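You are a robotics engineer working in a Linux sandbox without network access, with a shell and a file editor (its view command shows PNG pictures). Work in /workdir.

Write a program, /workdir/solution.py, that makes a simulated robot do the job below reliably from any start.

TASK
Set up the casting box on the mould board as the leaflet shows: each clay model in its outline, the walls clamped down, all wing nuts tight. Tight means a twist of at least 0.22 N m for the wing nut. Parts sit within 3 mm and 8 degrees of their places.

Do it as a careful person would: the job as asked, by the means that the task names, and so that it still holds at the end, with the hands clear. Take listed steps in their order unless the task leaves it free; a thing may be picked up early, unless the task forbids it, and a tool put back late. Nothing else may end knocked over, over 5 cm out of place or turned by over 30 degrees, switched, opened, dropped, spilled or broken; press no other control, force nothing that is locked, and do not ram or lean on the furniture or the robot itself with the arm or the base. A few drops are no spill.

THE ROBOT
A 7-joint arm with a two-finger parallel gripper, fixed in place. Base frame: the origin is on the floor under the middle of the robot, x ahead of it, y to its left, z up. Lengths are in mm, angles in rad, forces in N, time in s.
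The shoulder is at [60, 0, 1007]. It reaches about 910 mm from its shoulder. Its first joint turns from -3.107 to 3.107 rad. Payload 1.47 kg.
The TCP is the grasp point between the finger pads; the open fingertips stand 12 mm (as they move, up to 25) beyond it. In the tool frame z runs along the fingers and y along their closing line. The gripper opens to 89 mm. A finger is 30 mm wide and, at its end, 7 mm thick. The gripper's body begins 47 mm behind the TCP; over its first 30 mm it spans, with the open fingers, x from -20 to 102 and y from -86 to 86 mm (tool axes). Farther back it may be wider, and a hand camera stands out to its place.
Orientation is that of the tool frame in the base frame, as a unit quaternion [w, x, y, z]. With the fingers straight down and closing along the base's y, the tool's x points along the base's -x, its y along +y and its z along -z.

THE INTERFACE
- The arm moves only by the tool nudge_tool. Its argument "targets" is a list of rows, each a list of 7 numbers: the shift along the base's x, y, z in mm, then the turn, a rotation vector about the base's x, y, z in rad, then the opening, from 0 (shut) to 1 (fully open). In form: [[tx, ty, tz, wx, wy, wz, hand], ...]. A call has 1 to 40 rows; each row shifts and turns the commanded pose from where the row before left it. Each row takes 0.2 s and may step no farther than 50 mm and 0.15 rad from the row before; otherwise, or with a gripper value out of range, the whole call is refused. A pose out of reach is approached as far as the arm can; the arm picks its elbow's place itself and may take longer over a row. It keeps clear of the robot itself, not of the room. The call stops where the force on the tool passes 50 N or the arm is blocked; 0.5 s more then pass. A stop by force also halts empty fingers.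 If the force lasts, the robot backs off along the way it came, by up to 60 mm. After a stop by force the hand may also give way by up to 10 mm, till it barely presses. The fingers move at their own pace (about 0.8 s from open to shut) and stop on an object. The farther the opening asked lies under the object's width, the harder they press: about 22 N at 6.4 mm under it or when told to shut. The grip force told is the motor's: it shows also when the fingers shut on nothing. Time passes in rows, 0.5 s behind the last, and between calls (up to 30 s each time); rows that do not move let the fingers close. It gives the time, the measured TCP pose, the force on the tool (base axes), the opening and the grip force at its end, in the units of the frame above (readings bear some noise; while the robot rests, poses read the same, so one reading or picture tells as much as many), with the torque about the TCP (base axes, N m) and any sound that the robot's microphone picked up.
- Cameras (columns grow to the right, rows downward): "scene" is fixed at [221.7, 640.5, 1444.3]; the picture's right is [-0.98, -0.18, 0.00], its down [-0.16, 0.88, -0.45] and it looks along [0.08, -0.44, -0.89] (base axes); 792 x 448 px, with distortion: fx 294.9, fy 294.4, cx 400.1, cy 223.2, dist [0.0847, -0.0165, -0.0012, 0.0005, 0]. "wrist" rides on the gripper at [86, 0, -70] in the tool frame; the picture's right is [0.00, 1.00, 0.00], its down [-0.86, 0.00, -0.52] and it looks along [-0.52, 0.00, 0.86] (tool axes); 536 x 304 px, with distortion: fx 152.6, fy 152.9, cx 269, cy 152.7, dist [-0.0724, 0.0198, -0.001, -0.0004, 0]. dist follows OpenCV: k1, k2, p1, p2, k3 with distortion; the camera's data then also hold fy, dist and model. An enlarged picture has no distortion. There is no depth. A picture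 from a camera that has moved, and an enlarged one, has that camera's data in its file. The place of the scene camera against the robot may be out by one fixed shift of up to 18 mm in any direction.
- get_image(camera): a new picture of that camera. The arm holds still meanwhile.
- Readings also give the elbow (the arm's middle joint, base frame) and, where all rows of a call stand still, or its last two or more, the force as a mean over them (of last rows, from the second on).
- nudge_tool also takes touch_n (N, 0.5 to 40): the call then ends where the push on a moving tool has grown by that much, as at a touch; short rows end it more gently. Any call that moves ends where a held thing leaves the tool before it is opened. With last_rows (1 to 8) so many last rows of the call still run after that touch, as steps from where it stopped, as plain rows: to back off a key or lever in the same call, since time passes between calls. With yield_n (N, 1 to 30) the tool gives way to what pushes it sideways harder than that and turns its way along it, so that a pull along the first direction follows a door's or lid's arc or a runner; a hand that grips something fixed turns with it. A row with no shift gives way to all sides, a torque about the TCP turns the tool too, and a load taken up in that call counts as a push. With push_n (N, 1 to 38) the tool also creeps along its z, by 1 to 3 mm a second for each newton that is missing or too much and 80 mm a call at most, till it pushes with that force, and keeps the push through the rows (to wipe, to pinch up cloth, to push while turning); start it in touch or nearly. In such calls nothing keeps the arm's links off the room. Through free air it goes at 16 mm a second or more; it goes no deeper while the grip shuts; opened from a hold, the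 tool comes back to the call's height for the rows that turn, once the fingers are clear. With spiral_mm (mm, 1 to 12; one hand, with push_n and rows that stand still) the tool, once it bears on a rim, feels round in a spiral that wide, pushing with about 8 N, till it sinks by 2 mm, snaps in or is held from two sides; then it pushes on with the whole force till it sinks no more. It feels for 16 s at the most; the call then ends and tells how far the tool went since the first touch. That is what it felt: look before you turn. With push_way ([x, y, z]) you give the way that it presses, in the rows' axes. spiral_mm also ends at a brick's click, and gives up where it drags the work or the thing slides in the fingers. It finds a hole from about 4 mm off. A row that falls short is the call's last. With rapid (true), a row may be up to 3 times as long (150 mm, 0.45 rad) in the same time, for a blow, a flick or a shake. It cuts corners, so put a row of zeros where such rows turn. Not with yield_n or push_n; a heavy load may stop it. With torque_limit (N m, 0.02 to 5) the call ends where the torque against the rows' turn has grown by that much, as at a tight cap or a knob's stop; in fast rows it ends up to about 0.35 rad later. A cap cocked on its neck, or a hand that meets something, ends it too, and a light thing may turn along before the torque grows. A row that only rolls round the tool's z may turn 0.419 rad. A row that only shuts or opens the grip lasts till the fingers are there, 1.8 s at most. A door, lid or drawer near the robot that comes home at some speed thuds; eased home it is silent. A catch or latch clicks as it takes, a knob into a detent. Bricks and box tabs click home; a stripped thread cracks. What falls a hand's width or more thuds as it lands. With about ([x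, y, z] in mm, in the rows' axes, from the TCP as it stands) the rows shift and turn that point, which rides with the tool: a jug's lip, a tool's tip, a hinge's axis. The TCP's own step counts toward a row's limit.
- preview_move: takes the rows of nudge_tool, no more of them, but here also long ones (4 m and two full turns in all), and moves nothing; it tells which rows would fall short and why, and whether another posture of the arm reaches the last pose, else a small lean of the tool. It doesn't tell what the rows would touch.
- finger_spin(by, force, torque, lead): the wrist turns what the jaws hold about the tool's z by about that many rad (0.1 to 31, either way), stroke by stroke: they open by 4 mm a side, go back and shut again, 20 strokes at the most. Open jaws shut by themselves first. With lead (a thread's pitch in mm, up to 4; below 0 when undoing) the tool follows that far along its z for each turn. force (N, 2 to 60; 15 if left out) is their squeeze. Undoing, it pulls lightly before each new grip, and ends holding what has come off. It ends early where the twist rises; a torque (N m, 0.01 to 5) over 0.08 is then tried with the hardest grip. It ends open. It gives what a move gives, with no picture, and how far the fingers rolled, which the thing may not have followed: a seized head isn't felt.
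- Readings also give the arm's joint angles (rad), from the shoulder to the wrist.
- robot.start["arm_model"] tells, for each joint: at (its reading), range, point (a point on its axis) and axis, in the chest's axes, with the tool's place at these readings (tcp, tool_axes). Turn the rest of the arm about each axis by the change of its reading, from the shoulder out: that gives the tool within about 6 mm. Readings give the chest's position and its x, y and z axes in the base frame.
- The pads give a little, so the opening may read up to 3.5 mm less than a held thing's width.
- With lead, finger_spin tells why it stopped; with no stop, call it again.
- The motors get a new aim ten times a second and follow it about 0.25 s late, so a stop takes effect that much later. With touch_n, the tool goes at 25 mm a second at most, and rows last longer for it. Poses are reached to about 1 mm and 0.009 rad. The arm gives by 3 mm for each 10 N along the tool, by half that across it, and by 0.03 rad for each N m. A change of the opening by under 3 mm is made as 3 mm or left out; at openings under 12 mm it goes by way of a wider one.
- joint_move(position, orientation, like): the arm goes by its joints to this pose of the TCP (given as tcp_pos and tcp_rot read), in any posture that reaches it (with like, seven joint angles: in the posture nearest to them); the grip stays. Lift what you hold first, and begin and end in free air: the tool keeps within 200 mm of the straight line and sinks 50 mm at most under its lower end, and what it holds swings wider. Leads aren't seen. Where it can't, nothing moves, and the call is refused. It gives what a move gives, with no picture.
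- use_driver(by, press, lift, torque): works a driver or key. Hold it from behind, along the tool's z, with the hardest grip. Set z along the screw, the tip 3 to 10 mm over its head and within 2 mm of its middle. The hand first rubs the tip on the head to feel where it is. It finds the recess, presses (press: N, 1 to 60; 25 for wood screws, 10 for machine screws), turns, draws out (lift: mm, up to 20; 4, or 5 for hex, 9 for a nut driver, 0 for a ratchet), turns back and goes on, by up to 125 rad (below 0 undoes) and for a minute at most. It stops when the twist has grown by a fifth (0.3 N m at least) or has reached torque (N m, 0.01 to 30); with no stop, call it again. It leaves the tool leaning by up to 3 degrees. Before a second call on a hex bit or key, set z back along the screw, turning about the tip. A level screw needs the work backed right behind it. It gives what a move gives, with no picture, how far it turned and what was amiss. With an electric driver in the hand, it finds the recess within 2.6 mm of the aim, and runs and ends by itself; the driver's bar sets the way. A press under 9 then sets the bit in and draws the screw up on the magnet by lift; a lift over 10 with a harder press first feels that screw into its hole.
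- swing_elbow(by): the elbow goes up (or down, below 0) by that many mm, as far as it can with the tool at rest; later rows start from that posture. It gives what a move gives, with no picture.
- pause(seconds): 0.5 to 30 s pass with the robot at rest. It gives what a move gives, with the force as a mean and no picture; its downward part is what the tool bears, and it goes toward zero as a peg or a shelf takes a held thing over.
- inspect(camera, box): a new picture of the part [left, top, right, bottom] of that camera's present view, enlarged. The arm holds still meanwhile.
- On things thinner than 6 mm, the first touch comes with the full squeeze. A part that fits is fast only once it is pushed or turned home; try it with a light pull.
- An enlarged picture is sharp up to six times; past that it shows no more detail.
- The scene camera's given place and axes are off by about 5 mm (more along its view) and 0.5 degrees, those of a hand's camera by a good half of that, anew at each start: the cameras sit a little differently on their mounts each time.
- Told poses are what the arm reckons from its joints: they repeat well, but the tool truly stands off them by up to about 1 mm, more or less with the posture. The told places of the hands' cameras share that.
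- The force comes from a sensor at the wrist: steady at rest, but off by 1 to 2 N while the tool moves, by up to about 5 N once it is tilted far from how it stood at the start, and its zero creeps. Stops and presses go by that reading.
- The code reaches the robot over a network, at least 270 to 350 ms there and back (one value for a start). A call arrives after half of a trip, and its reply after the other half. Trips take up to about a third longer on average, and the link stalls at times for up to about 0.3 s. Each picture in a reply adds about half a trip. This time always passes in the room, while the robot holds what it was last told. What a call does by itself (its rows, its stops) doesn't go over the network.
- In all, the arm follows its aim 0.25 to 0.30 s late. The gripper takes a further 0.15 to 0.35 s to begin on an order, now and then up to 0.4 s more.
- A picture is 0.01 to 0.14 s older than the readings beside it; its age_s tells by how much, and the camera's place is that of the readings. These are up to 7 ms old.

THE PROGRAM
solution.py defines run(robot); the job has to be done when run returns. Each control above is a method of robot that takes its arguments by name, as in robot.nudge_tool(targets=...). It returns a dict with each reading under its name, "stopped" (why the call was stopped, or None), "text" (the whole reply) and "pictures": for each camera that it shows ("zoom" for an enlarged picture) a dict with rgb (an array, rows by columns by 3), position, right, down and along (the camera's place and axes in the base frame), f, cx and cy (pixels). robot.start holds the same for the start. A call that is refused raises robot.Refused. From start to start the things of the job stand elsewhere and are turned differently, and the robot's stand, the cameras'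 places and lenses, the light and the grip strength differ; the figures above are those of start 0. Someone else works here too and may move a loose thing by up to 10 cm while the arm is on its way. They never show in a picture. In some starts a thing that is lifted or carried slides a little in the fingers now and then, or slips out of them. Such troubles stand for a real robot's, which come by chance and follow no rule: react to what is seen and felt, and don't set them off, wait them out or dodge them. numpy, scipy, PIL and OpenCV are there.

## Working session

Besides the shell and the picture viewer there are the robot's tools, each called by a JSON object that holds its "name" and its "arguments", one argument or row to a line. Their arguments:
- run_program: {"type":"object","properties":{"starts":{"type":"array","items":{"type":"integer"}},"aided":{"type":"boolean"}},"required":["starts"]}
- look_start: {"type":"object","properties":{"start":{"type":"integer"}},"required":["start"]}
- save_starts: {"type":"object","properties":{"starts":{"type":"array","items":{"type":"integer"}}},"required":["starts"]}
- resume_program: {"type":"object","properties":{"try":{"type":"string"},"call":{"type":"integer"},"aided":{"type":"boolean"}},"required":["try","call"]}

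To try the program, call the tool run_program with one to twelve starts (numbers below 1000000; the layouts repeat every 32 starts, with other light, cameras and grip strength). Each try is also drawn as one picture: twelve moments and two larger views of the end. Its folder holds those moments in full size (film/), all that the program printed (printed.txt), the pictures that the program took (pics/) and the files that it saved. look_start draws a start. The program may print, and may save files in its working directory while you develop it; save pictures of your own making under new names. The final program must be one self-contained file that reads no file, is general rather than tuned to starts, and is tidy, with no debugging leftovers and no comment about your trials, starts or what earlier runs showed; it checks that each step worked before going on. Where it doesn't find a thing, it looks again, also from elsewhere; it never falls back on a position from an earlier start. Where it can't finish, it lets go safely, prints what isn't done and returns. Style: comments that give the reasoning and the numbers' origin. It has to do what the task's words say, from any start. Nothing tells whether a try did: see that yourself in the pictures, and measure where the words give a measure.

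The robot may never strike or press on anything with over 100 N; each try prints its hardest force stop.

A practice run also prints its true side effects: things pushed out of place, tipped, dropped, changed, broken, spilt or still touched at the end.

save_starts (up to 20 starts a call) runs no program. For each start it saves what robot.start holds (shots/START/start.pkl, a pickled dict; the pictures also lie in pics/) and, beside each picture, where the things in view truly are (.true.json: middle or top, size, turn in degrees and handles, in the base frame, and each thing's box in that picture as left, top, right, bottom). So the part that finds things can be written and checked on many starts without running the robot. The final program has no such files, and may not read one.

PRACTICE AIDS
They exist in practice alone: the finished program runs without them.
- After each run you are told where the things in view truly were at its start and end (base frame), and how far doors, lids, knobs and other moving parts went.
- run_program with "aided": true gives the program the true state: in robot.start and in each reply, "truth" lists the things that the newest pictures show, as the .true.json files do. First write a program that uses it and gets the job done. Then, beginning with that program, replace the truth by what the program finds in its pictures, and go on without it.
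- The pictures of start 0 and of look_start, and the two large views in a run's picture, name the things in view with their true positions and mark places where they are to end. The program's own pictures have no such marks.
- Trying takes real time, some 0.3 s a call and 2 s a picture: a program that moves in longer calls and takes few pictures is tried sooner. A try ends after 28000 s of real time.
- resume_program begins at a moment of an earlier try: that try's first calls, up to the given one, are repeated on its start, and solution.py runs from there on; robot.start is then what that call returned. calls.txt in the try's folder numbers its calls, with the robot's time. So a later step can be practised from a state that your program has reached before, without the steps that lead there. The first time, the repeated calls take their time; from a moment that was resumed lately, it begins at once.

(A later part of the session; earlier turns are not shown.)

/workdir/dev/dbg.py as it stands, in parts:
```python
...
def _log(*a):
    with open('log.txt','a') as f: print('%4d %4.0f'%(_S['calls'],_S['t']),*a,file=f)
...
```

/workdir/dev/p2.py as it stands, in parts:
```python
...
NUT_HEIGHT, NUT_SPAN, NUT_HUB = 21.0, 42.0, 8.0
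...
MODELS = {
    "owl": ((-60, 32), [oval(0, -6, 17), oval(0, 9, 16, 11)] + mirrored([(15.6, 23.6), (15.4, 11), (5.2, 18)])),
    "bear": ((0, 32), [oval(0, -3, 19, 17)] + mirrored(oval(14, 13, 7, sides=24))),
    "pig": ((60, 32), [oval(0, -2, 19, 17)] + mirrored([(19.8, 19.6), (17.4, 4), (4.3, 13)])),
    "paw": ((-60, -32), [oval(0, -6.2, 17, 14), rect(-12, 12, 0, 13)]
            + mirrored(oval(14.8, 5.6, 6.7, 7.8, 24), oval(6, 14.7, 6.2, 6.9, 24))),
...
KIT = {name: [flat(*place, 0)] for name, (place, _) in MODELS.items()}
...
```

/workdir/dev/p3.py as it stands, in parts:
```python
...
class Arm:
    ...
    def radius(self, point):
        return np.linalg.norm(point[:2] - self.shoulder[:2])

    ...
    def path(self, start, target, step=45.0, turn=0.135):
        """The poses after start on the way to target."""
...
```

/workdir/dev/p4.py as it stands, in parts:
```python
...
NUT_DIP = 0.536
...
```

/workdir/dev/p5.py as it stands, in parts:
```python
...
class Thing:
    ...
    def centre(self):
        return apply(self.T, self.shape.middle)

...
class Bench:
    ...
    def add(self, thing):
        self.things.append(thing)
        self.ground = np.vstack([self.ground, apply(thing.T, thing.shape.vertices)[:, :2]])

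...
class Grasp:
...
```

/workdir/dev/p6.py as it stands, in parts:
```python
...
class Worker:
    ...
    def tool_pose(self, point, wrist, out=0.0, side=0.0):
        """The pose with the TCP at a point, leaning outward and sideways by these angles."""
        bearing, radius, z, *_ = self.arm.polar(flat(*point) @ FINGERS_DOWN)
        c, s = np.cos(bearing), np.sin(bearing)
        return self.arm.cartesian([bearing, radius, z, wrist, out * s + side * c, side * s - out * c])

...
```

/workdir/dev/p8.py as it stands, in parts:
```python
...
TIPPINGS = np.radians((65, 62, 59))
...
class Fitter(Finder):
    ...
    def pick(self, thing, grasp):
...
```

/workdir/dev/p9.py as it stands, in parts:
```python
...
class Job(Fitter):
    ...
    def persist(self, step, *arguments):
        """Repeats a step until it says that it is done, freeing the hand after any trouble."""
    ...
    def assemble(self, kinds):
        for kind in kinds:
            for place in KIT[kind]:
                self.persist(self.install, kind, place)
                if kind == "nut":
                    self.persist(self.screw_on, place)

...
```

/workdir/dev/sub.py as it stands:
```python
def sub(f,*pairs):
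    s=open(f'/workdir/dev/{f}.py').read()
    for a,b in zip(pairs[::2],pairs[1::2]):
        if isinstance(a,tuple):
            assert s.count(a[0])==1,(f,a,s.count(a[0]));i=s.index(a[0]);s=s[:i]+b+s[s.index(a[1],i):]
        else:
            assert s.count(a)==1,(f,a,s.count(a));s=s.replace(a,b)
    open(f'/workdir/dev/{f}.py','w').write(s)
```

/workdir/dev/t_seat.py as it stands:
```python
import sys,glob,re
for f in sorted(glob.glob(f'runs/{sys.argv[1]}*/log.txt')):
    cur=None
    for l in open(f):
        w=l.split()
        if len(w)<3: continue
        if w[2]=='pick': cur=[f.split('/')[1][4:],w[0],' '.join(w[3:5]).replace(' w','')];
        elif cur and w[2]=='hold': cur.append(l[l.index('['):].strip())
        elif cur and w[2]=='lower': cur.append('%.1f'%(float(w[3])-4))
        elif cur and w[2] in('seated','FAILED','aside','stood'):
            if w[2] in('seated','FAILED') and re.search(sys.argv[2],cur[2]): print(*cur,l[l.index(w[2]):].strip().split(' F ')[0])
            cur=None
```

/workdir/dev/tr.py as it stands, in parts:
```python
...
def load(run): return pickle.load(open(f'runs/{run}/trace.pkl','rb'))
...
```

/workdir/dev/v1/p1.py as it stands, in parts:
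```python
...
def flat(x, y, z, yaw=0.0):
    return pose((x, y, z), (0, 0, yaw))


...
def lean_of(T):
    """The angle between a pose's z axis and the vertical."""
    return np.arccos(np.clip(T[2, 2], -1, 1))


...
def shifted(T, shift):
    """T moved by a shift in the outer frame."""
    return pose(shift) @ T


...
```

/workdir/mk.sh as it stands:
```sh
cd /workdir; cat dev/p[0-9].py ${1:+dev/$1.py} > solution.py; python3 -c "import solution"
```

View /tmp/m.png

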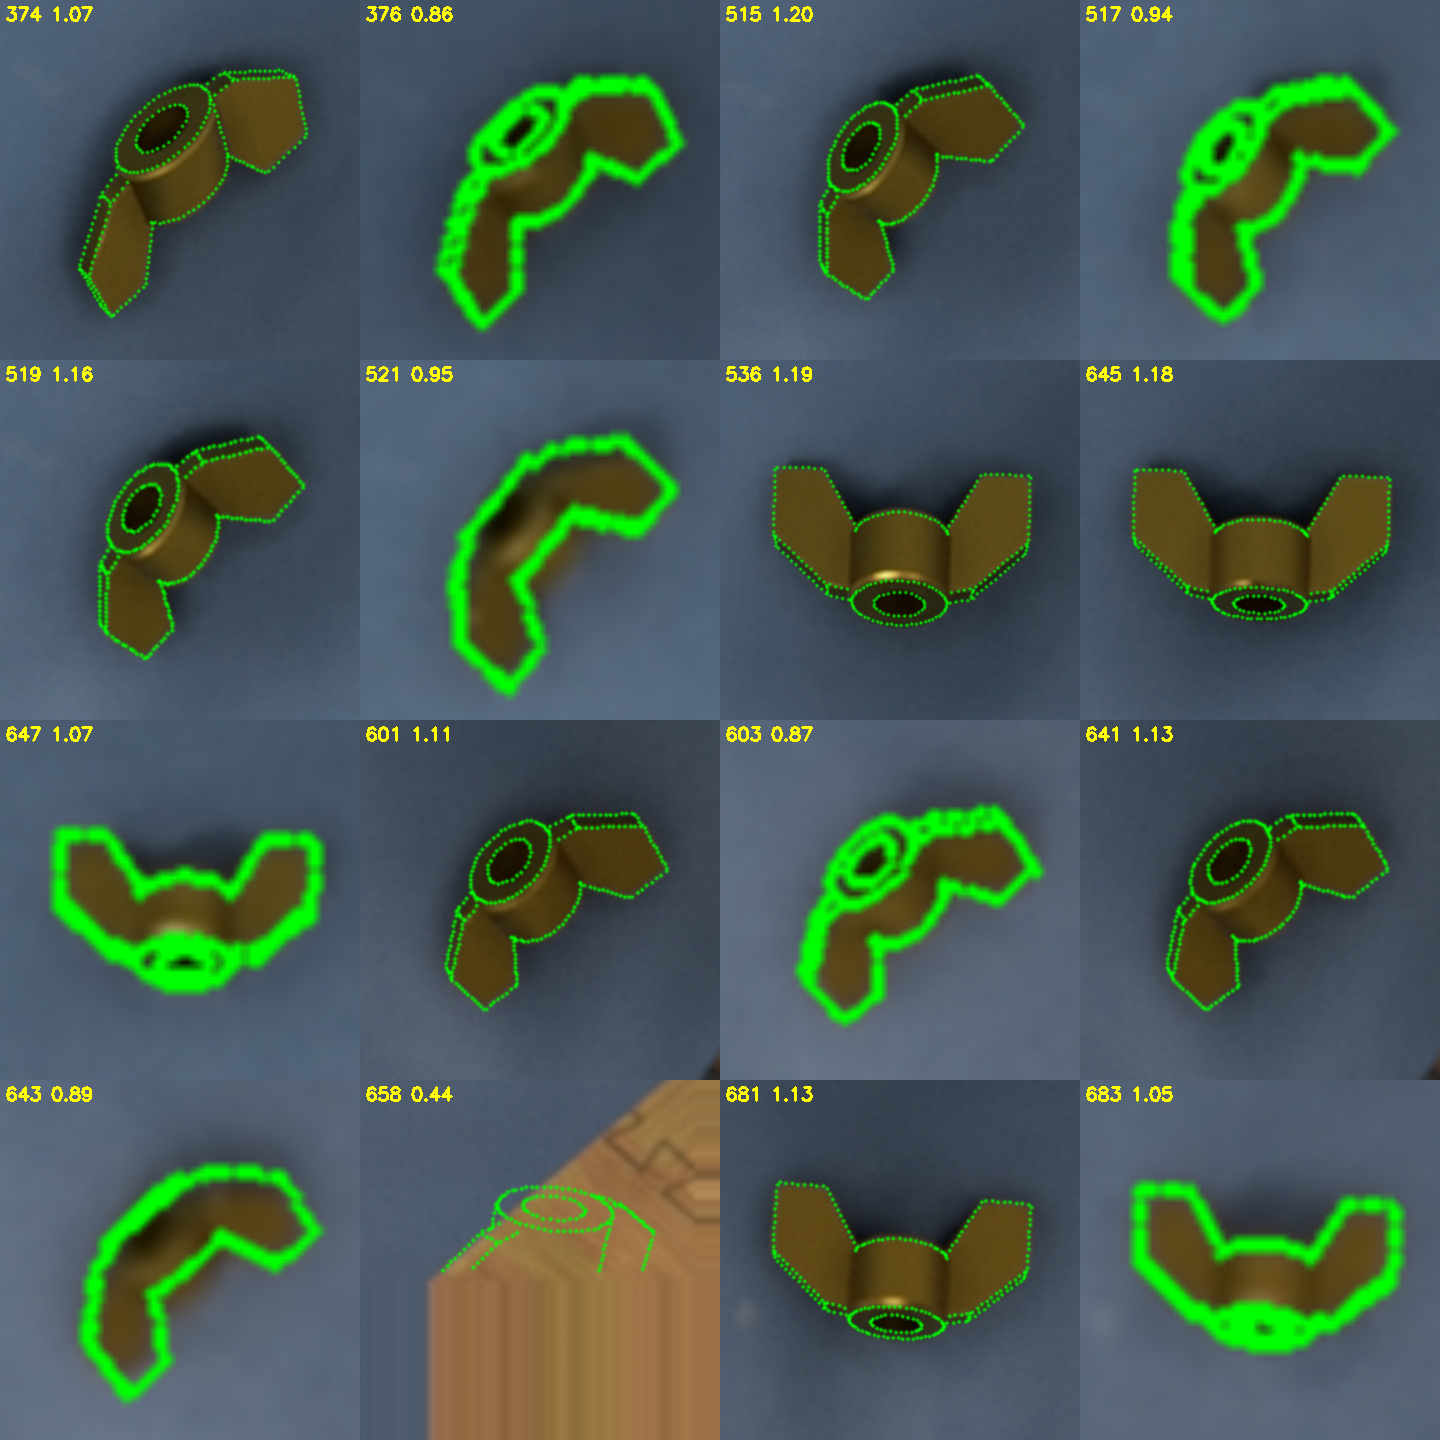

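```bash
cd /workdir && cat > /tmp/e.py <<'E'
import sys; sys.path.insert(0,'dev')
from sub import sub
sub('p4','with its axis dipping by 30.7 degrees.\nNUT_DIP = 0.536','with its axis dipping by 32.7 degrees.\nNUT_DIP = 0.57')
sub('p5','''def placing_grasps(thing):''','''def dipping(nut):
    return lean_of(nut.T) > np.pi / 2 + NUT_DIP / 2


def placing_grasps(thing):''',
'''    return [Grasp(nut, line, NUT_SPAN - 0.5, 8.5, play=play) for play in (7, 4)]''',
'''    return [Grasp(nut, line, NUT_SPAN - 0.5, 10 if dipping(nut) else 8.5, play=play) for play in (7, 4)]''',
'''        # Along its axis a lying nut is 21 mm wide, or 16 where the jaws meet only one wing and turn it.
        x, y, _ = thing.T[:3, 2]
        lines += [(flat(*thing.centre[:2], thing.foot, np.arctan2(y, x) + side * np.pi / 2), 18.5) for side in (1, -1)]
''','''        # Along its axis a lying nut is 21 mm wide, or 16 where the jaws meet only one wing and turn it.
        x, y, _ = thing.T[:3, 2]
        lines += [(flat(*thing.centre[:2], thing.foot, np.arctan2(y, x) + side * np.pi / 2), 18.5 + 2 * dipping(thing))
                  for side in (1, -1)]
''')
sub('p8','''        """Tips a lying nut onto its foot: the hand leans over, in the arm's own plane, and lets it go on the table."""
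        self.pick(nut, grasp)

        def poses_at(spot):
            poses = [self.tool_pose(spot, 0, angle) for angle in TIPPINGS] if self.arm.radius(spot) > 510 else []
''','''        """Tips a lying nut onto its foot: the hand leans over, in the arm's own plane, and lets it go on the table.

        The hand can't lean far enough for a nut whose axis dips, so that one is first laid level.
        """
        angles = [NUT_DIP] if dipping(nut) else TIPPINGS
        self.pick(nut, grasp)

        def poses_at(spot):
            poses = [self.tool_pose(spot, 0, angle) for angle in angles] if self.arm.radius(spot) > 510 else []
''',
'firm = (3, 0.3, 0.7, 0.004, 0.01, 0.003) if','firm = (3, 0.3, 0.3, 0.004, 0.01, 0.003) if',
'''        slack = 2.0 if kind in MODELS or "wall" in kind else 4.5''','''        slack = 2.0 if kind in MODELS else 2.5 if "wall" in kind else 4.5''')
E
python3 /tmp/e.py; sh mk.sh; python3 dev/t_seat.py 023 'wall' | tail -40; python3 -c "
import pickle
for r in ('023_start13','023_start5'): print(list(pickle.load(open(f'runs/{r}/trace.pkl','rb'))['states']))"; sed -n 1,200p runs/023_start8/log.txt | grep -B8 -A8 "fell short" | cut -c1-250
```

```text
['survey', 42, 57, 83, 97, 112, 126, 129, 154, 168, 184, 199, 214, 228, 242, 256, 270, 281, 299, 314, 328, 361, 396, 410, 441, 455, 469, 498, 534]
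['survey', 48, 63, 90, 104, 118, 133, 136, 152, 166, 180, 194, 208, 222, 237, 253, 267, 282, 296, 310, 343, 358, 376, 409, 417, 426, 437, 464, 479, 510, 529, 656]
 197  487 == installed bar
 199  493 locate bar True [227.8 813.8 745.6] moved 0.6 merit [1.37, 0.89] r 831
 204  507 pick bar w 24.0 gap 24.0 play 6.0 polar [-0.75, 0.44, 0.24] J3 0.48
 206  519   lower 25.3 True err [0.06, 0.52, -0.02]
 208  522  aside [204.6 643.8 830.6]
 210  527 locate bar True [181.1 685.4 745.3] moved 0.7 merit [1.09, 0.77] r 696
 215  542 pick bar w 24.0 gap 24.0 play 7.0 polar [-0.68, -0.0, -0.0] J3 0.34
 216  544   ! nudge_tool {}  ['out of reach, approached as far as the arm can: row 5 (row 5: the arm is stretched; short by 12.0 mm and 0.0 rad)'] gap 24.0 F [-0.1, 0.0, -2.5]
 216  544   FAILED the arm didn't arrive: it fell short
 219  559   lower 25.0 True err [0.01, -0.42, -0.0]
 221  562  aside [204.2 643.4 826.4]
 224  568 locate bar True [229.5 641.1 745.6] moved 0.7 merit [1.35, 0.91] r 663
 229  581 pick bar w 24.0 gap 24.0 play 7.0 polar [1.38, 0.0, 0.0] J3 -0.21
 231  585  hold [ 0.8  0.1 -0.2  0.  -0.1 -0.1] sup 0.92
 233  593   lower 4.9 True err [0.73, 0.15, -0.04]
 234  594   lower 4.7 True err [0.83, 0.05, -0.04]
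 234  594  seated [-0.5  0.6  0.7  0.1  0.  -0.1] F [ 0.   0.2 -2. ]
```

```bash
cd /workdir && cat > /tmp/x.py <<'E'
def _main(j):
    for place in KIT['nut']: j.persist(j.install,'nut',place)
E
python3 dev/mkres.py 023_start13 534 /tmp/x.py; sed -n '530,537p' runs/023_start13/calls.txt | cut -c1-150
```

```text
['survey', 42, 57, 83, 97, 112, 126, 129, 154, 168, 184, 199, 214, 228, 242, 256, 270, 281, 299, 314, 328, 361, 396, 410, 441, 455, 469, 498, 534]
530 1406.7 s nudge_tool
531 1409.5 s nudge_tool
532 1411.2 s nudge_tool
533 1413.7 s nudge_tool
534 1417.7 s nudge_tool
535 1419.8 s nudge_tool
536 1420.1 s inspect
537 1424.5 s nudge_tool
```

{"name": "resume_program", "arguments": {
  "try": "023_start13",
  "call": 534
}}

```text
start 13: the program ran to its end; ended at 1519 s after 46 calls; force stops 0; side effects: none; picture: runs/024_start13/film.png
truly, at the start (base frame, mm): owl model middle [648.0, 170.0, 749.0], turned 21.0 degrees; bear model middle [662.0, -5.0, 749.0], turned -27.0 degrees; pig model middle [513.0, -6.0, 748.0], turned 115.0 degrees; paw model middle [547.0, 53.0, 748.0], turned 42.0 degrees; heart model middle [497.0, 202.0, 748.0], turned -53.0 degrees; leaf model middle [426.0, 72.0, 748.0], turned 4.0 degrees; long mould wall middle [47.0, 566.0, 772.0], turned -56.0 degrees; short mould wall middle [-30.0, 514.0, 772.0], turned -56.0 degrees; clamp bar middle [141.0, 675.0, 746.0], turned -37.0 degrees; long mould wall middle [85.0, 591.0, 772.0], turned -56.0 degrees; short mould wall middle [8.0, 540.0, 772.0], turned -56.0 degrees; clamp bar middle [300.0, 652.0, 746.0], turned -49.0 degrees; thick washer middle [590.0, -18.0, 744.0], turned 171.0 degrees; thick washer middle [621.0, 265.0, 744.0], turned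 -167.0 degrees; thick washer middle [777.0, 239.0, 744.0], turned 180.0 degrees; thick washer middle [586.0, 311.0, 744.0], turned 73.0 degrees
truly, at the end (base frame, mm): owl model middle [291.0, 448.0, 767.0], turned -45.0 degrees; bear model middle [334.0, 405.0, 767.0], turned -45.0 degrees; pig model middle [376.0, 362.0, 766.0], turned -45.0 degrees; paw model middle [247.0, 402.0, 766.0], turned -45.0 degrees; heart model middle [287.0, 359.0, 766.0], turned -45.0 degrees; leaf model middle [331.0, 317.0, 766.0], turned -45.0 degrees; long mould wall middle [260.0, 331.0, 778.0], turned -45.0 degrees; short mould wall middle [241.0, 453.0, 778.0], turned -135.0 degrees; clamp bar middle [241.0, 453.0, 810.0], turned -135.0 degrees; long mould wall middle [363.0, 433.0, 778.0], turned -45.0 degrees; short mould wall middle [382.0, 311.0, 778.0], turned -135.0 degrees; clamp bar middle [382.0, 312.0, 810.0], turned -135.0 degrees; thick washer middle [157.0, 370.0, 820.0], turned -102.0 degrees; thick washer middle [466.0, 395.0, 820.0], turned -159.0 degrees; thick washer middle [298.0, 229.0, 820.0], turned -145.0 degrees; thick washer middle [324.0, 537.0, 820.0], turned 116.0 degrees
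```

```bash
cd /workdir; cat runs/024_start13/log.txt | cut -c1-200
```

```text
 534    0 == installed nut
 536 1420 locate nut True [633.7 176.9 747. ] moved 15.5 merit [1.26, 0.73] r 601
 541 1431 pick nut w 41.5 gap 41.3 play 7.0 polar [0.03, -0.0, 0.0] J3 -0.02
 545 1441   lower 26.7 True err [0.18, -0.16, -0.08]
 548 1448  stood [649.5 182.2 749.2] [ 0.3  0.6 -0.   1.5  0.   1.   0. ]
 550 1450 locate nut True [649.4 179.4 747.6] moved 3.2 merit [1.23, 1.01] r 616
 555 1462 pick nut w 41.5 gap 40.9 play 7.0 polar [0.01, -0.0, 0.0] J3 0.00
 559 1474   lower 25.6 True err [0.21, 0.01, 0.12]
 562 1482  stood [657.  184.6 750.1] [ 0.3  0.6  0.   1.5 -0.   1.1  0. ]
 564 1484 locate nut True [654.6 183.4 750.2] moved 2.7 merit [1.03, 0.7] r 622
 569 1498 pick nut w 16.0 gap 16.8 play 7.0 polar [1.32, 0.0, 0.0] J3 -0.21
 571 1503  hold [  2.7   0.4  -3.    0.1   1.5 -10.9] sup 0.93
 573 1507   lower 17.0 True err [0.12, 0.79, 0.11]
 574 1509   lower 17.0 True err [0.22, 0.89, 0.11]
 577 1514   lower 3.8 True err [-0.11, 0.72, 0.11]
 577 1514  seated [-0.4  0.3 -0.2  0.1 -0.1  0.2] F [-0.4  0.1  0.2]
 580 1518  sits nut True [-0.1 -0.2  0.  -0.  -0.   0.8] sup 0.89
 580 1518 == installed nut
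 580 1518 end, cpu 7
```

```bash
cd /workdir && cat > /tmp/x.py <<'E'
_mh=Job.measure_hold
_seen=set()
def _bad(s):
    r=_mh(s)
    if id(s.held) not in _seen:
        _seen.add(id(s.held)); k=s.held.kind
        if k=='long wall': s.hold=shifted(s.hold,(0,4,0)); _log('  (forced error)')
        if k=='short wall': s.hold=shifted(s.hold,(6,0,0)); _log('  (forced error)')
        if k=='washer':
            sight=s.hold[:3,3]-s.mount[:3,3]; s.hold=shifted(s.hold,-3.5*sight/sight[2]); _log('  (forced error)')
    return r
Job.measure_hold=_bad
def _main(j):
    j.assemble(['long wall','short wall','bar'])
    for place in KIT['washer'][:2]: j.persist(j.install,'washer',place)
    j.persist(j.review_models)
E
grep -n "installed\|survey" runs/023_start10/log.txt | head -12; python3 -c "
import pickle
print(list(pickle.load(open('runs/023_start10/trace.pkl','rb'))['states']))"
```

```text
2:  34   81 survey missing []
9:  48  142 == installed owl
16:  62  176 == installed bear
23:  76  208 == installed pig
30:  91  244 == installed paw
37: 105  275 == installed heart
44: 120  308 == installed leaf
51: 124  314 == installed owl
58: 139  349 == installed long wall
65: 154  384 == installed long wall
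73: 170  426 == installed short wall
80: 187  470 == installed short wall
['survey', 48, 62, 76, 91, 105, 120, 124, 139, 154, 170, 187, 202, 216, 231, 245, 260, 286, 301, 315, 348, 362, 376, 405, 421, 435, 466, 477, 492, 506, 537, 564, 589, 609, 637, 661, 685, 697, 709, 723, 734]
```

```bash
cd /workdir && python3 dev/mkres.py 023_start10 124 /tmp/x.py
```

```text
['survey', 48, 62, 76, 91, 105, 120, 124, 139, 154, 170, 187, 202, 216, 231, 245, 260, 286, 301, 315, 348, 362, 376, 405, 421, 435, 466, 477, 492, 506, 537, 564, 589, 609, 637, 661, 685, 697, 709, 723, 734]
```

{"name": "resume_program", "arguments": {
  "try": "023_start10",
  "call": 124
}}

```text
start 10: the program ran to its end; ended at 867 s after 263 calls; force stops 0; side effects: none; picture: runs/025_start10/film.png
truly, at the start (base frame, mm): owl model middle [388.0, -469.0, 749.0], turned 174.0 degrees; bear model middle [429.0, -308.0, 749.0], turned -150.0 degrees; pig model middle [519.0, -409.0, 748.0], turned 9.0 degrees; paw model middle [411.0, -207.0, 748.0], turned -22.0 degrees; heart model middle [436.0, -406.0, 748.0], turned -82.0 degrees; leaf model middle [304.0, -468.0, 748.0], turned -125.0 degrees; long mould wall middle [416.0, 336.0, 772.0], turned -108.0 degrees; short mould wall middle [329.0, 365.0, 772.0], turned -108.0 degrees; clamp bar middle [700.0, 365.0, 746.0], turned 49.0 degrees; long mould wall middle [460.0, 322.0, 772.0], turned -108.0 degrees; short mould wall middle [373.0, 351.0, 772.0], turned -108.0 degrees; clamp bar middle [542.0, 309.0, 746.0], turned 92.0 degrees; thick washer middle [277.0, 60.0, 744.0], turned 37.0 degrees; thick washer middle [560.0, -291.0, 744.0], turned -155.0 degrees; thick washer middle [296.0, -265.0, 744.0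], turned 24.0 degrees; thick washer middle [631.0, -309.0, 744.0], turned -70.0 degrees
truly, at the end (base frame, mm): owl model middle [472.0, 60.0, 767.0], turned -90.0 degrees; bear model middle [473.0, 0.0, 767.0], turned -90.0 degrees; pig model middle [473.0, -60.0, 766.0], turned -90.0 degrees; paw model middle [409.0, 60.0, 766.0], turned -90.0 degrees; heart model middle [407.0, 0.0, 766.0], turned -90.0 degrees; leaf model middle [408.0, -60.0, 766.0], turned -90.0 degrees; long mould wall middle [368.0, 0.0, 778.0], turned -90.0 degrees; short mould wall middle [440.0, 100.0, 778.0], turned 180.0 degrees; clamp bar middle [440.0, 99.0, 810.0], turned -180.0 degrees; long mould wall middle [512.0, 0.0, 778.0], turned -90.0 degrees; short mould wall middle [441.0, -100.0, 778.0], turned -180.0 degrees; clamp bar middle [439.0, -100.0, 810.0], turned 0.0 degrees; thick washer middle [558.0, 100.0, 820.0], turned 78.0 degrees; thick washer middle [558.0, -99.0, 820.0], turned -165.0 degrees; thick washer middle [296.0, -265.0, 744.0], turned 24.0 degrees; thick washer middle [631.0, -309.0, 744.0], turned -70.0 degrees
```

```bash
cd /workdir; cat runs/025_start10/log.txt | cut -c1-150 | awk '/lower/{n++; printf "%s%s", $4, " "; next} {if(n)print ""; n=0; print}'
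```

```text
 127  320 locate long wall True [460.4 322.1 771.6] moved 0.3 merit [1.1, 0.71] r 514
 132  336 pick long wall w 8.7 gap 8.9 play 7.0 polar [-0.56, -0.0, 0.0] J3 0.14
 134  340  hold [ 0.2  0.  -0.1 -0.1  0.2 -0. ] sup 0.69
 134  340   (forced error)
10.0 9.9 10.0 10.0 9.8 9.8 9.9 9.9 9.8 9.7 9.5 9.4 9.5 9.4 7.5 
 168  400  anew gap 8.9
 170  401  hold [-0.1 -0.  -0.1  0.  -0.3 -0. ] sup 0.68
3.6 
 172  406  seated [ 0.3  0.1 -0.4  0.   0.1  0. ] F [ 0.   0.3 -0.5]
 175  411  sits long wall True [-0.1  0.5  0.1 -0.  -0.   0. ] sup 0.79
 175  411 == installed long wall
 178  418 locate long wall True [416.6 336.7 771.7] moved 0.5 merit [1.1, 0.8] r 490
 183  433 pick long wall w 8.7 gap 8.9 play 7.0 polar [-0.48, -0.0, 0.0] J3 0.08
 185  437  hold [-0.2  0.  -0.1 -0.   0.1  0. ] sup 0.70
 185  437   (forced error)
10.0 10.0 9.9 9.9 9.7 9.6 9.7 9.6 9.6 9.6 8.4 3.5 
 208  477  seated [ 0.4 -3.4 -0.4 -0.3  0.2  0. ] F [ 1.3  0.4 -0.3]
 211  481  sits long wall True [-0.7  0.3  0.   0.1 -0.   0.1] sup 0.93
 211  481 == installed long wall
 214  488 locate short wall True [373.  351.2 771.8] moved 0.2 merit [0.77, 0.56] r 470
 219  503 pick short wall w 8.7 gap 8.9 play 7.0 polar [-0.39, -0.0, 0.0] J3 0.47
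 221  508  hold [-0.1  0.  -0.4  0.   0.2  0.1] sup 0.80
 221  508   (forced error)
30.4 30.4 30.4 30.5 30.5 30.4 30.3 30.3 30.4 30.1 30.1 30.0 30.1 30.1 8.5 
 255  573  anew gap 8.9
 257  574  hold [-4.  -0.2  1.7 -0.1  4.   0.1] sup 0.78
29.3 4.5 
 260  587  seated [ 0.7 -0.   0.4  0.3 -0.4  0.2] F [-0.1 -0.1 -0.3]
 263  590  sits short wall True [ 0.8 -0.3 -0.   0.1 -0.1  0.2] sup 0.82
 263  590 == installed short wall
 266  597 locate short wall True [329.2 365.9 772. ] moved 1.3 merit [1.18, 0.91] r 454
 271  612 pick short wall w 8.6 gap 8.9 play 7.0 polar [-0.3, -0.0, 0.0] J3 0.22
 273  616  hold [ 0.1 -0.1 -0.3  0.1  0.2 -0. ] sup 0.79
 273  616   (forced error)
29.9 29.9 29.8 29.8 29.9 29.9 29.8 29.8 29.7 29.7 29.9 29.8 29.7 29.7 8.4 
 307  680  anew gap 8.9
 309  682  hold [-5.1 -0.3  0.2 -0.1  0.5  0.2] sup 0.77
4.7 
 311  692  seated [-0.2  0.4  0.7 -0.   0.  -0.1] F [-0.3  0.1  0.8]
 314  696  sits short wall True [ 1.5  0.4  0.1 -0.   0.   0.1] sup 0.84
 314  696 == installed short wall
 316  699 locate bar True [542.8 309.5 745.8] moved 0.3 merit [1.11, 0.76] r 573
 321  714 pick bar w 24.0 gap 24.1 play 7.0 polar [-0.99, -0.0, -0.0] J3 0.30
 323  719  hold [ 0.3  0.1 -0.4 -0.   0.1 -0. ] sup 0.70
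4.6 
 325  727  seated [-0.4  0.2  0.5 -0.1 -0.2  0.1] F [ 0.1 -0.2 -1.5]
 328  731  sits bar True [-0.8 -0.   0.1 -0.   0.1  0.2] sup 0.99
 328  731 == installed bar
 330  737 locate bar True [700.6 365.4 746. ] moved 0.4 merit [1.12, 0.7] r 738
 335  752 pick bar w 24.0 gap 24.1 play 7.0 polar [2.79, 0.0, -0.0] J3 -0.14
 337  758  hold [ 1.1 -0.4 -0.2 -0.  -0.3 -0.1] sup 0.64
17.0 15.0 14.9 3.6 
 344  775  seated [-0.2  0.6 -0.  -0.1 -0.8  0.2] F [-0.2  1.2 -1.5]
 347  779  sits bar True [ 0.5 -0.8  0.1  0.   0.   0.1] sup 0.99
 347  779 == installed bar
 349  783 locate washer True [277.4  59.9 743.9] moved 0.2 merit [1.24, 0.64] r 226
 354  795 pick washer w 22.0 gap 22.1 play 7.0 polar [0.19, -0.0, 0.0] J3 0.11
 356  799  hold [-0.2 -0.1  0.4 -0.1  0.9  0.6] sup 0.99
 356  799   (forced error)
33.5 33.5 4.1 
 362  812  seated [ 0.2  0.8  0.1 -0.1  0.2  0. ] F [-0.2  0.2  0.2]
 365  816  sits washer True [-0.5  0.9  0.  -0.  -0.  -0.2] sup 0.96
 365  816 == installed washer
 368  822 locate washer True [ 560.7 -291.2  743.9] moved 0.5 merit [1.25, 0.58] r 579
 373  838 pick washer w 22.0 gap 22.1 play 7.0 polar [1.04, 0.0, -0.0] J3 -0.20
 375  841  hold [ 1.2 -0.1  0.6  0.   0.7  0.1] sup 0.99
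 375  841   (forced error)
33.7 33.7 4.3 
 381  854  seated [-0.3  0.5  0.3 -0.3 -0.2  0.1] F [0.3 0.1 0.4]
 384  858  sits washer True [-0.1  0.5  0.   0.  -0.   0.9] sup 0.96
 384  858 == installed washer
 387  866  sits heart True [ 0.4  0.1 -0.  -0.  -0.   0. ] sup 0.88
 387  866  sits bear True [ 0.7 -0.1 -0.  -0.  -0.   0.1] sup 0.91
 387  866  sits leaf True [ 0.1  0.   0.  -0.   0.   0.4] sup 0.95
 387  866  sits pig True [ 0.6 -0.3 -0.   0.  -0.   0.1] sup 0.89
 387  866  sits owl True [ 0.  -0.1  0.   0.   0.  -0.5] sup 0.83
 387  866  sits paw True [0.1 0.3 0.1 0.  0.  0.1] sup 0.87
 387  866 end, cpu 17
```

```bash
cd /workdir && sh mk.sh dbg
```

```text
(no output)
```

{"name": "run_program", "arguments": {
  "starts": [5,13,14,15,16,17,18,19]
}}

```text
start 5: the program ran to its end; ended at 2127 s after 908 calls; force stops 0; side effects: none; picture: runs/026_start5/film.png
truly, at the start (base frame, mm): owl model middle [661.0, -322.0, 749.0], turned -150.0 degrees; bear model middle [384.0, -467.0, 749.0], turned -123.0 degrees; pig model middle [340.0, -295.0, 748.0], turned -130.0 degrees; paw model middle [622.0, -114.0, 748.0], turned -103.0 degrees; heart model middle [474.0, -346.0, 748.0], turned 49.0 degrees; leaf model middle [376.0, -406.0, 748.0], turned -101.0 degrees; long mould wall middle [369.0, 254.0, 772.0], turned -92.0 degrees; short mould wall middle [277.0, 257.0, 772.0], turned -92.0 degrees; clamp bar middle [517.0, 267.0, 746.0], turned 98.0 degrees; long mould wall middle [415.0, 252.0, 772.0], turned -92.0 degrees; short mould wall middle [323.0, 256.0, 772.0], turned -92.0 degrees; clamp bar middle [684.0, 328.0, 746.0], turned 101.0 degrees; thick washer middle [368.0, -222.0, 744.0], turned -98.0 degrees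; thick washer middle [635.0, -28.0, 744.0], turned 115.0 degrees; thick washer middle [552.0, -304.0, 744.0], turned 102.0 degrees; thick washer middle [442.0, -419.0, 744.0], turned -141.0 degrees
truly, at the end (base frame, mm): owl model middle [472.0, 10.0, 767.0], turned -90.0 degrees; bear model middle [473.0, -51.0, 767.0], turned -90.0 degrees; pig model middle [473.0, -109.0, 766.0], turned -90.0 degrees; paw model middle [409.0, 10.0, 766.0], turned -90.0 degrees; heart model middle [406.0, -50.0, 766.0], turned -91.0 degrees; leaf model middle [408.0, -110.0, 766.0], turned -90.0 degrees; long mould wall middle [368.0, -50.0, 778.0], turned 90.0 degrees; short mould wall middle [441.0, 50.0, 778.0], turned 180.0 degrees; clamp bar middle [441.0, -150.0, 810.0], turned 0.0 degrees; long mould wall middle [512.0, -50.0, 778.0], turned 90.0 degrees; short mould wall middle [441.0, -150.0, 778.0], turned 180.0 degrees; clamp bar middle [441.0, 50.0, 810.0], turned 0.0 degrees; thick washer middle [323.0, 50.0, 820.0], turned -8.0 degrees; thick washer middle [323.0, -150.0, 820.0], turned -120.0 degrees; wing nut middle [322.0, 50.0, 834.0], turned -17.0 degrees; wing nut middle [558.0, -150.0, 834.0], turned -72.0 degrees
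Trying again: the bear slipped out of the fingers.
Trying again: the nut has turned in the fingers.
Trying again: the nut has turned in the fingers.
Trying again: the nut slipped out of the fingers.
The casting box is set up and clamped.

start 13: the program ran to its end; ended at 1952 s after 799 calls; force stops 0; side effects: none; picture: runs/026_start13/film.png
truly, at the start (base frame, mm): owl model middle [648.0, 170.0, 749.0], turned 21.0 degrees; bear model middle [662.0, -5.0, 749.0], turned -27.0 degrees; pig model middle [513.0, -6.0, 748.0], turned 115.0 degrees; paw model middle [547.0, 53.0, 748.0], turned 42.0 degrees; heart model middle [497.0, 202.0, 748.0], turned -53.0 degrees; leaf model middle [426.0, 72.0, 748.0], turned 4.0 degrees; long mould wall middle [47.0, 566.0, 772.0], turned -56.0 degrees; short mould wall middle [-30.0, 514.0, 772.0], turned -56.0 degrees; clamp bar middle [141.0, 675.0, 746.0], turned -37.0 degrees; long mould wall middle [85.0, 591.0, 772.0], turned -56.0 degrees; short mould wall middle [8.0, 540.0, 772.0], turned -56.0 degrees; clamp bar middle [300.0, 652.0, 746.0], turned -49.0 degrees; thick washer middle [590.0, -18.0, 744.0], turned 171.0 degrees; thick washer middle [621.0, 265.0, 744.0], turned -167.0 degrees; thick washer middle [777.0, 239.0, 744.0], turned 180.0 degrees; thick washer middle [586.0, 311.0, 744.0], turned 73.0 degrees
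truly, at the end (base frame, mm): owl model middle [292.0, 447.0, 767.0], turned -45.0 degrees; bear model middle [334.0, 405.0, 767.0], turned -45.0 degrees; pig model middle [376.0, 363.0, 766.0], turned -45.0 degrees; paw model middle [246.0, 402.0, 766.0], turned -45.0 degrees; heart model middle [288.0, 358.0, 766.0], turned -44.0 degrees; leaf model middle [331.0, 317.0, 766.0], turned -45.0 degrees; long mould wall middle [260.0, 331.0, 778.0], turned -45.0 degrees; short mould wall middle [241.0, 453.0, 778.0], turned -135.0 degrees; clamp bar middle [241.0, 453.0, 810.0], turned -135.0 degrees; long mould wall middle [362.0, 433.0, 778.0], turned -45.0 degrees; short mould wall middle [382.0, 311.0, 778.0], turned -135.0 degrees; clamp bar middle [382.0, 311.0, 810.0], turned -135.0 degrees; thick washer middle [157.0, 369.0, 820.0], turned -113.0 degrees; thick washer middle [465.0, 395.0, 820.0], turned -176.0 degrees; thick washer middle [299.0, 227.0, 820.0], turned -12.0 degrees; thick washer middle [324.0, 537.0, 820.0], turned 119.0 degrees
Trying again: the jaws shut to 0 mm, the washer measures 22.
Trying again: the nut slipped out of the fingers.
The casting box is set up and clamped.

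start 14: the program ran to its end; ended at 2113 s after 835 calls; force stops 0; side effects: none; picture: runs/026_start14/film.png
truly, at the start (base frame, mm): owl model middle [472.0, 108.0, 749.0], turned 15.0 degrees; bear model middle [647.0, 85.0, 749.0], turned 45.0 degrees; pig model middle [333.0, 171.0, 748.0], turned -20.0 degrees; paw model middle [843.0, 257.0, 748.0], turned 45.0 degrees; heart model middle [837.0, 150.0, 748.0], turned -89.0 degrees; leaf model middle [570.0, 54.0, 748.0], turned 53.0 degrees; long mould wall middle [130.0, 581.0, 772.0], turned -12.0 degrees; short mould wall middle [110.0, 491.0, 772.0], turned -12.0 degrees; clamp bar middle [413.0, 674.0, 746.0], turned 143.0 degrees; long mould wall middle [139.0, 626.0, 772.0], turned -12.0 degrees; short mould wall middle [120.0, 536.0, 772.0], turned -12.0 degrees; clamp bar middle [286.0, 670.0, 746.0], turned -57.0 degrees; thick washer middle [532.0, 482.0, 744.0], turned -49.0 degrees; thick washer middle [675.0, 393.0, 744.0], turned 121.0 degrees; thick washer middle [600.0, 155.0, 744.0], turned -104.0 degrees; thick washer middle [494.0, 170.0, 744.0], turned -129.0 degrees
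truly, at the end (base frame, mm): owl model middle [397.0, 412.0, 767.0], turned -45.0 degrees; bear model middle [440.0, 369.0, 767.0], turned -45.0 degrees; pig model middle [483.0, 327.0, 766.0], turned -45.0 degrees; paw model middle [353.0, 367.0, 766.0], turned -45.0 degrees; heart model middle [394.0, 323.0, 766.0], turned -45.0 degrees; leaf model middle [437.0, 282.0, 766.0], turned 135.0 degrees; long mould wall middle [468.0, 398.0, 778.0], turned 135.0 degrees; short mould wall middle [488.0, 276.0, 778.0], turned -135.0 degrees; clamp bar middle [488.0, 276.0, 810.0], turned 45.0 degrees; long mould wall middle [366.0, 296.0, 778.0], turned 135.0 degrees; short mould wall middle [347.0, 418.0, 778.0], turned -135.0 degrees; clamp bar middle [346.0, 418.0, 810.0], turned 45.0 degrees; thick washer middle [429.0, 501.0, 820.0], turned -50.0 degrees; thick washer middle [572.0, 359.0, 820.0], turned 69.0 degrees; thick washer middle [405.0, 192.0, 820.0], turned -69.0 degrees; thick washer middle [263.0, 334.0, 820.0], turned -91.0 degrees
Trying again: the nut slipped out of the fingers.
The casting box is set up and clamped.

start 15: the program ran to its end; ended at 2058 s after 795 calls; force stops 0; side effects: none; picture: runs/026_start15/film.png
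truly, at the start (base frame, mm): owl model middle [408.0, -590.0, 749.0], turned -36.0 degrees; bear model middle [392.0, -481.0, 749.0], turned 112.0 degrees; pig model middle [563.0, -358.0, 748.0], turned -166.0 degrees; paw model middle [248.0, -248.0, 748.0], turned -141.0 degrees; heart model middle [321.0, -340.0, 748.0], turned -2.0 degrees; leaf model middle [636.0, -339.0, 748.0], turned -119.0 degrees; long mould wall middle [405.0, 237.0, 772.0], turned -83.0 degrees; short mould wall middle [314.0, 225.0, 772.0], turned -83.0 degrees; clamp bar middle [521.0, 211.0, 746.0], turned -84.0 degrees; long mould wall middle [451.0, 242.0, 772.0], turned -83.0 degrees; short mould wall middle [360.0, 231.0, 772.0], turned -83.0 degrees; clamp bar middle [693.0, 260.0, 746.0], turned -141.0 degrees; thick washer middle [499.0, -480.0, 744.0], turned 103.0 degrees; thick washer middle [356.0, -291.0, 744.0], turned -5.0 degrees; thick washer middle [641.0, -190.0, 744.0], turned 73.0 degrees; thick washer middle [540.0, -558.0, 744.0], turned -173.0 degrees
truly, at the end (base frame, mm): owl model middle [473.0, -39.0, 767.0], turned -90.0 degrees; bear model middle [472.0, -100.0, 767.0], turned -90.0 degrees; pig model middle [472.0, -159.0, 766.0], turned -90.0 degrees; paw model middle [409.0, -40.0, 766.0], turned -90.0 degrees; heart model middle [407.0, -100.0, 766.0], turned -91.0 degrees; leaf model middle [408.0, -160.0, 766.0], turned -90.0 degrees; long mould wall middle [368.0, -99.0, 778.0], turned 90.0 degrees; short mould wall middle [441.0, 0.0, 778.0], turned -180.0 degrees; clamp bar middle [440.0, -199.0, 810.0], turned 180.0 degrees; long mould wall middle [512.0, -100.0, 778.0], turned 90.0 degrees; short mould wall middle [440.0, -200.0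, 778.0], turned 180.0 degrees; clamp bar middle [441.0, 0.0, 810.0], turned 180.0 degrees; thick washer middle [322.0, 0.0, 820.0], turned 141.0 degrees; thick washer middle [559.0, -199.0, 820.0], turned 45.0 degrees; thick washer middle [557.0, 0.0, 820.0], turned 65.0 degrees; thick washer middle [323.0, -200.0, 820.0], turned 176.0 degrees
Trying again: the nut slipped out of the fingers.
Trying again: the nut slipped out of the fingers.
The casting box is set up and clamped.

start 16: the program ran to its end; ended at 1927 s after 747 calls; force stops 0; side effects: none; picture: runs/026_start16/film.png
truly, at the start (base frame, mm): owl model middle [505.0, 83.0, 749.0], turned 137.0 degrees; bear model middle [537.0, 22.0, 749.0], turned 63.0 degrees; pig model middle [316.0, 129.0, 748.0], turned 35.0 degrees; paw model middle [760.0, 119.0, 748.0], turned 21.0 degrees; heart model middle [677.0, -71.0, 748.0], turned -102.0 degrees; leaf model middle [623.0, -126.0, 748.0], turned 92.0 degrees; long mould wall middle [163.0, 487.0, 772.0], turned -48.0 degrees; short mould wall middle [95.0, 426.0, 772.0], turned -48.0 degrees; clamp bar middle [231.0, 580.0, 746.0], turned 140.0 degrees; long mould wall middle [197.0, 518.0, 772.0], turned -48.0 degrees; short mould wall middle [129.0, 456.0, 772.0], turned -48.0 degrees; clamp bar middle [278.0, 665.0, 746.0], turned -47.0 degrees; thick washer middle [638.0, 203.0, 744.0], turned 83.0 degrees; thick washer middle [807.0, 184.0, 744.0], turned -134.0 degrees; thick washer middle [458.0, 53.0, 744.0], turned 149.0 degrees; thick washer middle [669.0, 83.0, 744.0], turned 62.0 degrees
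truly, at the end (base frame, mm): owl model middle [397.0, 342.0, 767.0], turned -45.0 degrees; bear model middle [440.0, 299.0, 767.0], turned -45.0 degrees; pig model middle [483.0, 257.0, 766.0], turned -45.0 degrees; paw model middle [353.0, 297.0, 766.0], turned -45.0 degrees; heart model middle [394.0, 253.0, 766.0], turned -44.0 degrees; leaf model middle [437.0, 211.0, 766.0], turned 135.0 degrees; long mould wall middle [366.0, 226.0, 778.0], turned 135.0 degrees; short mould wall middle [347.0, 347.0, 778.0], turned -135.0 degrees; clamp bar middle [489.0, 205.0, 810.0], turned 45.0 degrees; long mould wall middle [468.0, 327.0, 778.0], turned 135.0 degrees; short mould wall middle [488.0, 206.0, 778.0], turned -135.0 degrees; clamp bar middle [347.0, 347.0, 810.0], turned -135.0 degrees; thick washer middle [404.0, 122.0, 820.0], turned -142.0 degrees; thick washer middle [263.0, 263.0, 820.0], turned -175.0 degrees; thick washer middle [571.0, 288.0, 820.0], turned 68.0 degrees; wing nut middle [405.0, 122.0, 834.0], turned -2.0 degrees
Trying again: the washer slipped out of the fingers.
Trying again: the nut has turned in the fingers.
The casting box is set up and clamped.

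start 17: the program ran to its end; ended at 2303 s after 922 calls; force stops 0; side effects: none; picture: runs/026_start17/film.png
truly, at the start (base frame, mm): owl model middle [440.0, -434.0, 749.0], turned 171.0 degrees; bear model middle [319.0, -187.0, 749.0], turned 159.0 degrees; pig model middle [475.0, -693.0, 748.0], turned -109.0 degrees; paw model middle [472.0, -553.0, 748.0], turned 88.0 degrees; heart model middle [350.0, -505.0, 748.0], turned -21.0 degrees; leaf model middle [606.0, -433.0, 748.0], turned -37.0 degrees; long mould wall middle [467.0, 194.0, 772.0], turned -99.0 degrees; short mould wall middle [376.0, 209.0, 772.0], turned -99.0 degrees; clamp bar middle [683.0, 228.0, 746.0], turned 91.0 degrees; long mould wall middle [512.0, 186.0, 772.0], turned -99.0 degrees; short mould wall middle [421.0, 201.0, 772.0], turned -99.0 degrees; clamp bar middle [577.0, 143.0, 746.0], turned -91.0 degrees; thick washer middle [659.0, -258.0, 744.0], turned 78.0 degrees; thick washer middle [429.0, -355.0, 744.0], turned -75.0 degrees; thick washer middle [344.0, -592.0, 744.0], turned -46.0 degrees; thick washer middle [653.0, -326.0, 744.0], turned 14.0 degrees
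truly, at the end (base frame, mm): owl model middle [523.0, -89.0, 767.0], turned -90.0 degrees; bear model middle [523.0, -150.0, 767.0], turned -90.0 degrees; pig model middle [523.0, -210.0, 766.0], turned -90.0 degrees; paw model middle [459.0, -91.0, 766.0], turned -90.0 degrees; heart model middle [457.0, -150.0, 766.0], turned -90.0 degrees; leaf model middle [458.0, -209.0, 766.0], turned -91.0 degrees; long mould wall middle [419.0, -150.0, 778.0], turned 90.0 degrees; short mould wall middle [491.0, -50.0, 778.0], turned 180.0 degrees; clamp bar middle [491.0, -50.0, 810.0], turned 0.0 degrees; long mould wall middle [562.0, -150.0, 778.0], turned 90.0 degrees; short mould wall middle [491.0, -250.0, 778.0], turned -180.0 degrees; clamp bar middle [491.0, -250.0, 810.0], turned -180.0 degrees; thick washer middle [608.0, -49.0, 820.0], turned -105.0 degrees; thick washer middle [373.0, -50.0, 820.0], turned -32.0 degrees; thick washer middle [373.0, -250.0, 820.0], turned -58.0 degrees; thick washer middle [609.0, -250.0, 820.0], turned -30.0 degrees
Trying again: a finger met something on the way down to the washer.
The casting box is set up and clamped.

start 18: the program ran to its end; ended at 2086 s after 833 calls; force stops 0; side effects: none; picture: runs/026_start18/film.png
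truly, at the start (base frame, mm): owl model middle [216.0, 307.0, 749.0], turned 124.0 degrees; bear model middle [342.0, 18.0, 749.0], turned 102.0 degrees; pig model middle [356.0, -58.0, 748.0], turned 124.0 degrees; paw model middle [310.0, -178.0, 748.0], turned -180.0 degrees; heart model middle [574.0, 93.0, 748.0], turned -171.0 degrees; leaf model middle [249.0, -60.0, 748.0], turned -152.0 degrees; long mould wall middle [331.0, 579.0, 772.0], turned -108.0 degrees; short mould wall middle [244.0, 607.0, 772.0], turned -108.0 degrees; clamp bar middle [458.0, 547.0, 746.0], turned -92.0 degrees; long mould wall middle [375.0, 565.0, 772.0], turned -108.0 degrees; short mould wall middle [287.0, 593.0, 772.0], turned -108.0 degrees; clamp bar middle [637.0, 521.0, 746.0], turned 171.0 degrees; thick washer middle [580.0, 199.0, 744.0], turned 66.0 degrees; thick washer middle [517.0, -38.0, 744.0], turned 71.0 degrees; thick washer middle [350.0, -248.0, 744.0], turned 47.0 degrees; thick washer middle [605.0, -187.0, 744.0], turned 29.0 degrees
truly, at the end (base frame, mm): owl model middle [422.0, 310.0, 767.0], turned -90.0 degrees; bear model middle [422.0, 250.0, 767.0], turned -90.0 degrees; pig model middle [423.0, 191.0, 766.0], turned -90.0 degrees; paw model middle [359.0, 310.0, 766.0], turned -90.0 degrees; heart model middle [357.0, 250.0, 766.0], turned -90.0 degrees; leaf model middle [358.0, 191.0, 766.0], turned -90.0 degrees; long mould wall middle [318.0, 250.0, 778.0], turned -90.0 degrees; short mould wall middle [391.0, 350.0, 778.0], turned -180.0 degrees; clamp bar middle [390.0, 151.0, 810.0], turned 180.0 degrees; long mould wall middle [462.0, 251.0, 778.0], turned -90.0 degrees; short mould wall middle [390.0, 150.0, 778.0],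 turned -180.0 degrees; clamp bar middle [391.0, 350.0, 810.0], turned -180.0 degrees; thick washer middle [507.0, 350.0, 820.0], turned 66.0 degrees; thick washer middle [508.0, 150.0, 820.0], turned 119.0 degrees; thick washer middle [272.0, 349.0, 820.0], turned 90.0 degrees; thick washer middle [273.0, 150.0, 820.0], turned 70.0 degrees
Trying again: the jaws shut to 0 mm, the bear measures 46.
The casting box is set up and clamped.

start 19: the program ran to its end; ended at 2245 s after 914 calls; force stops 0; side effects: none; picture: runs/026_start19/film.png
truly, at the start (base frame, mm): owl model middle [448.0, -343.0, 749.0], turned 65.0 degrees; bear model middle [572.0, -473.0, 749.0], turned 102.0 degrees; pig model middle [627.0, -280.0, 748.0], turned -17.0 degrees; paw model middle [355.0, -338.0, 748.0], turned 82.0 degrees; heart model middle [277.0, -164.0, 748.0], turned 8.0 degrees; leaf model middle [300.0, -240.0, 748.0], turned -5.0 degrees; long mould wall middle [386.0, 285.0, 772.0], turned -93.0 degrees; short mould wall middle [294.0, 290.0, 772.0], turned -93.0 degrees; clamp bar middle [489.0, 282.0, 746.0], turned 88.0 degrees; long mould wall middle [432.0, 283.0, 772.0], turned -93.0 degrees; short mould wall middle [340.0, 288.0, 772.0], turned -93.0 degrees; clamp bar middle [602.0, 254.0, 746.0], turned 77.0 degrees; thick washer middle [700.0, -408.0, 744.0], turned -100.0 degrees; thick washer middle [462.0, -261.0, 744.0], turned 8.0 degrees; thick washer middle [475.0, -417.0, 744.0], turned 180.0 degrees; thick washer middle [329.0, -509.0, 744.0], turned 111.0 degrees
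truly, at the end (base frame, mm): owl model middle [472.0, 11.0, 767.0], turned -90.0 degrees; bear model middle [472.0, -50.0, 767.0], turned -90.0 degrees; pig model middle [472.0, -110.0, 766.0], turned -90.0 degrees; paw model middle [409.0, 9.0, 766.0], turned -90.0 degrees; heart model middle [407.0, -50.0, 766.0], turned -90.0 degrees; leaf model middle [408.0, -110.0, 766.0], turned 90.0 degrees; long mould wall middle [369.0, -50.0, 778.0], turned 90.0 degrees; short mould wall middle [441.0, 51.0, 778.0], turned -180.0 degrees; clamp bar middle [441.0, 51.0, 810.0], turned 0.0 degrees; long mould wall middle [512.0, -50.0, 778.0], turned 90.0 degrees; short mould wall middle [440.0, -150.0, 778.0], turned 180.0 degrees; clamp bar middle [440.0, -150.0, 810.0], turned 0.0 degrees; thick washer middle [323.0, -149.0, 820.0], turned -106.0 degrees; thick washer middle [558.0, 51.0, 820.0], turned 102.0 degrees; thick washer middle [558.0, -149.0, 820.0], turned -173.0 degrees; thick washer middle [323.0, 50.0, 820.0], turned 161.0 degrees
Trying again: the nut slipped out of the fingers.
Trying again: the nut slipped out of the fingers.
The casting box is set up and clamped.
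```

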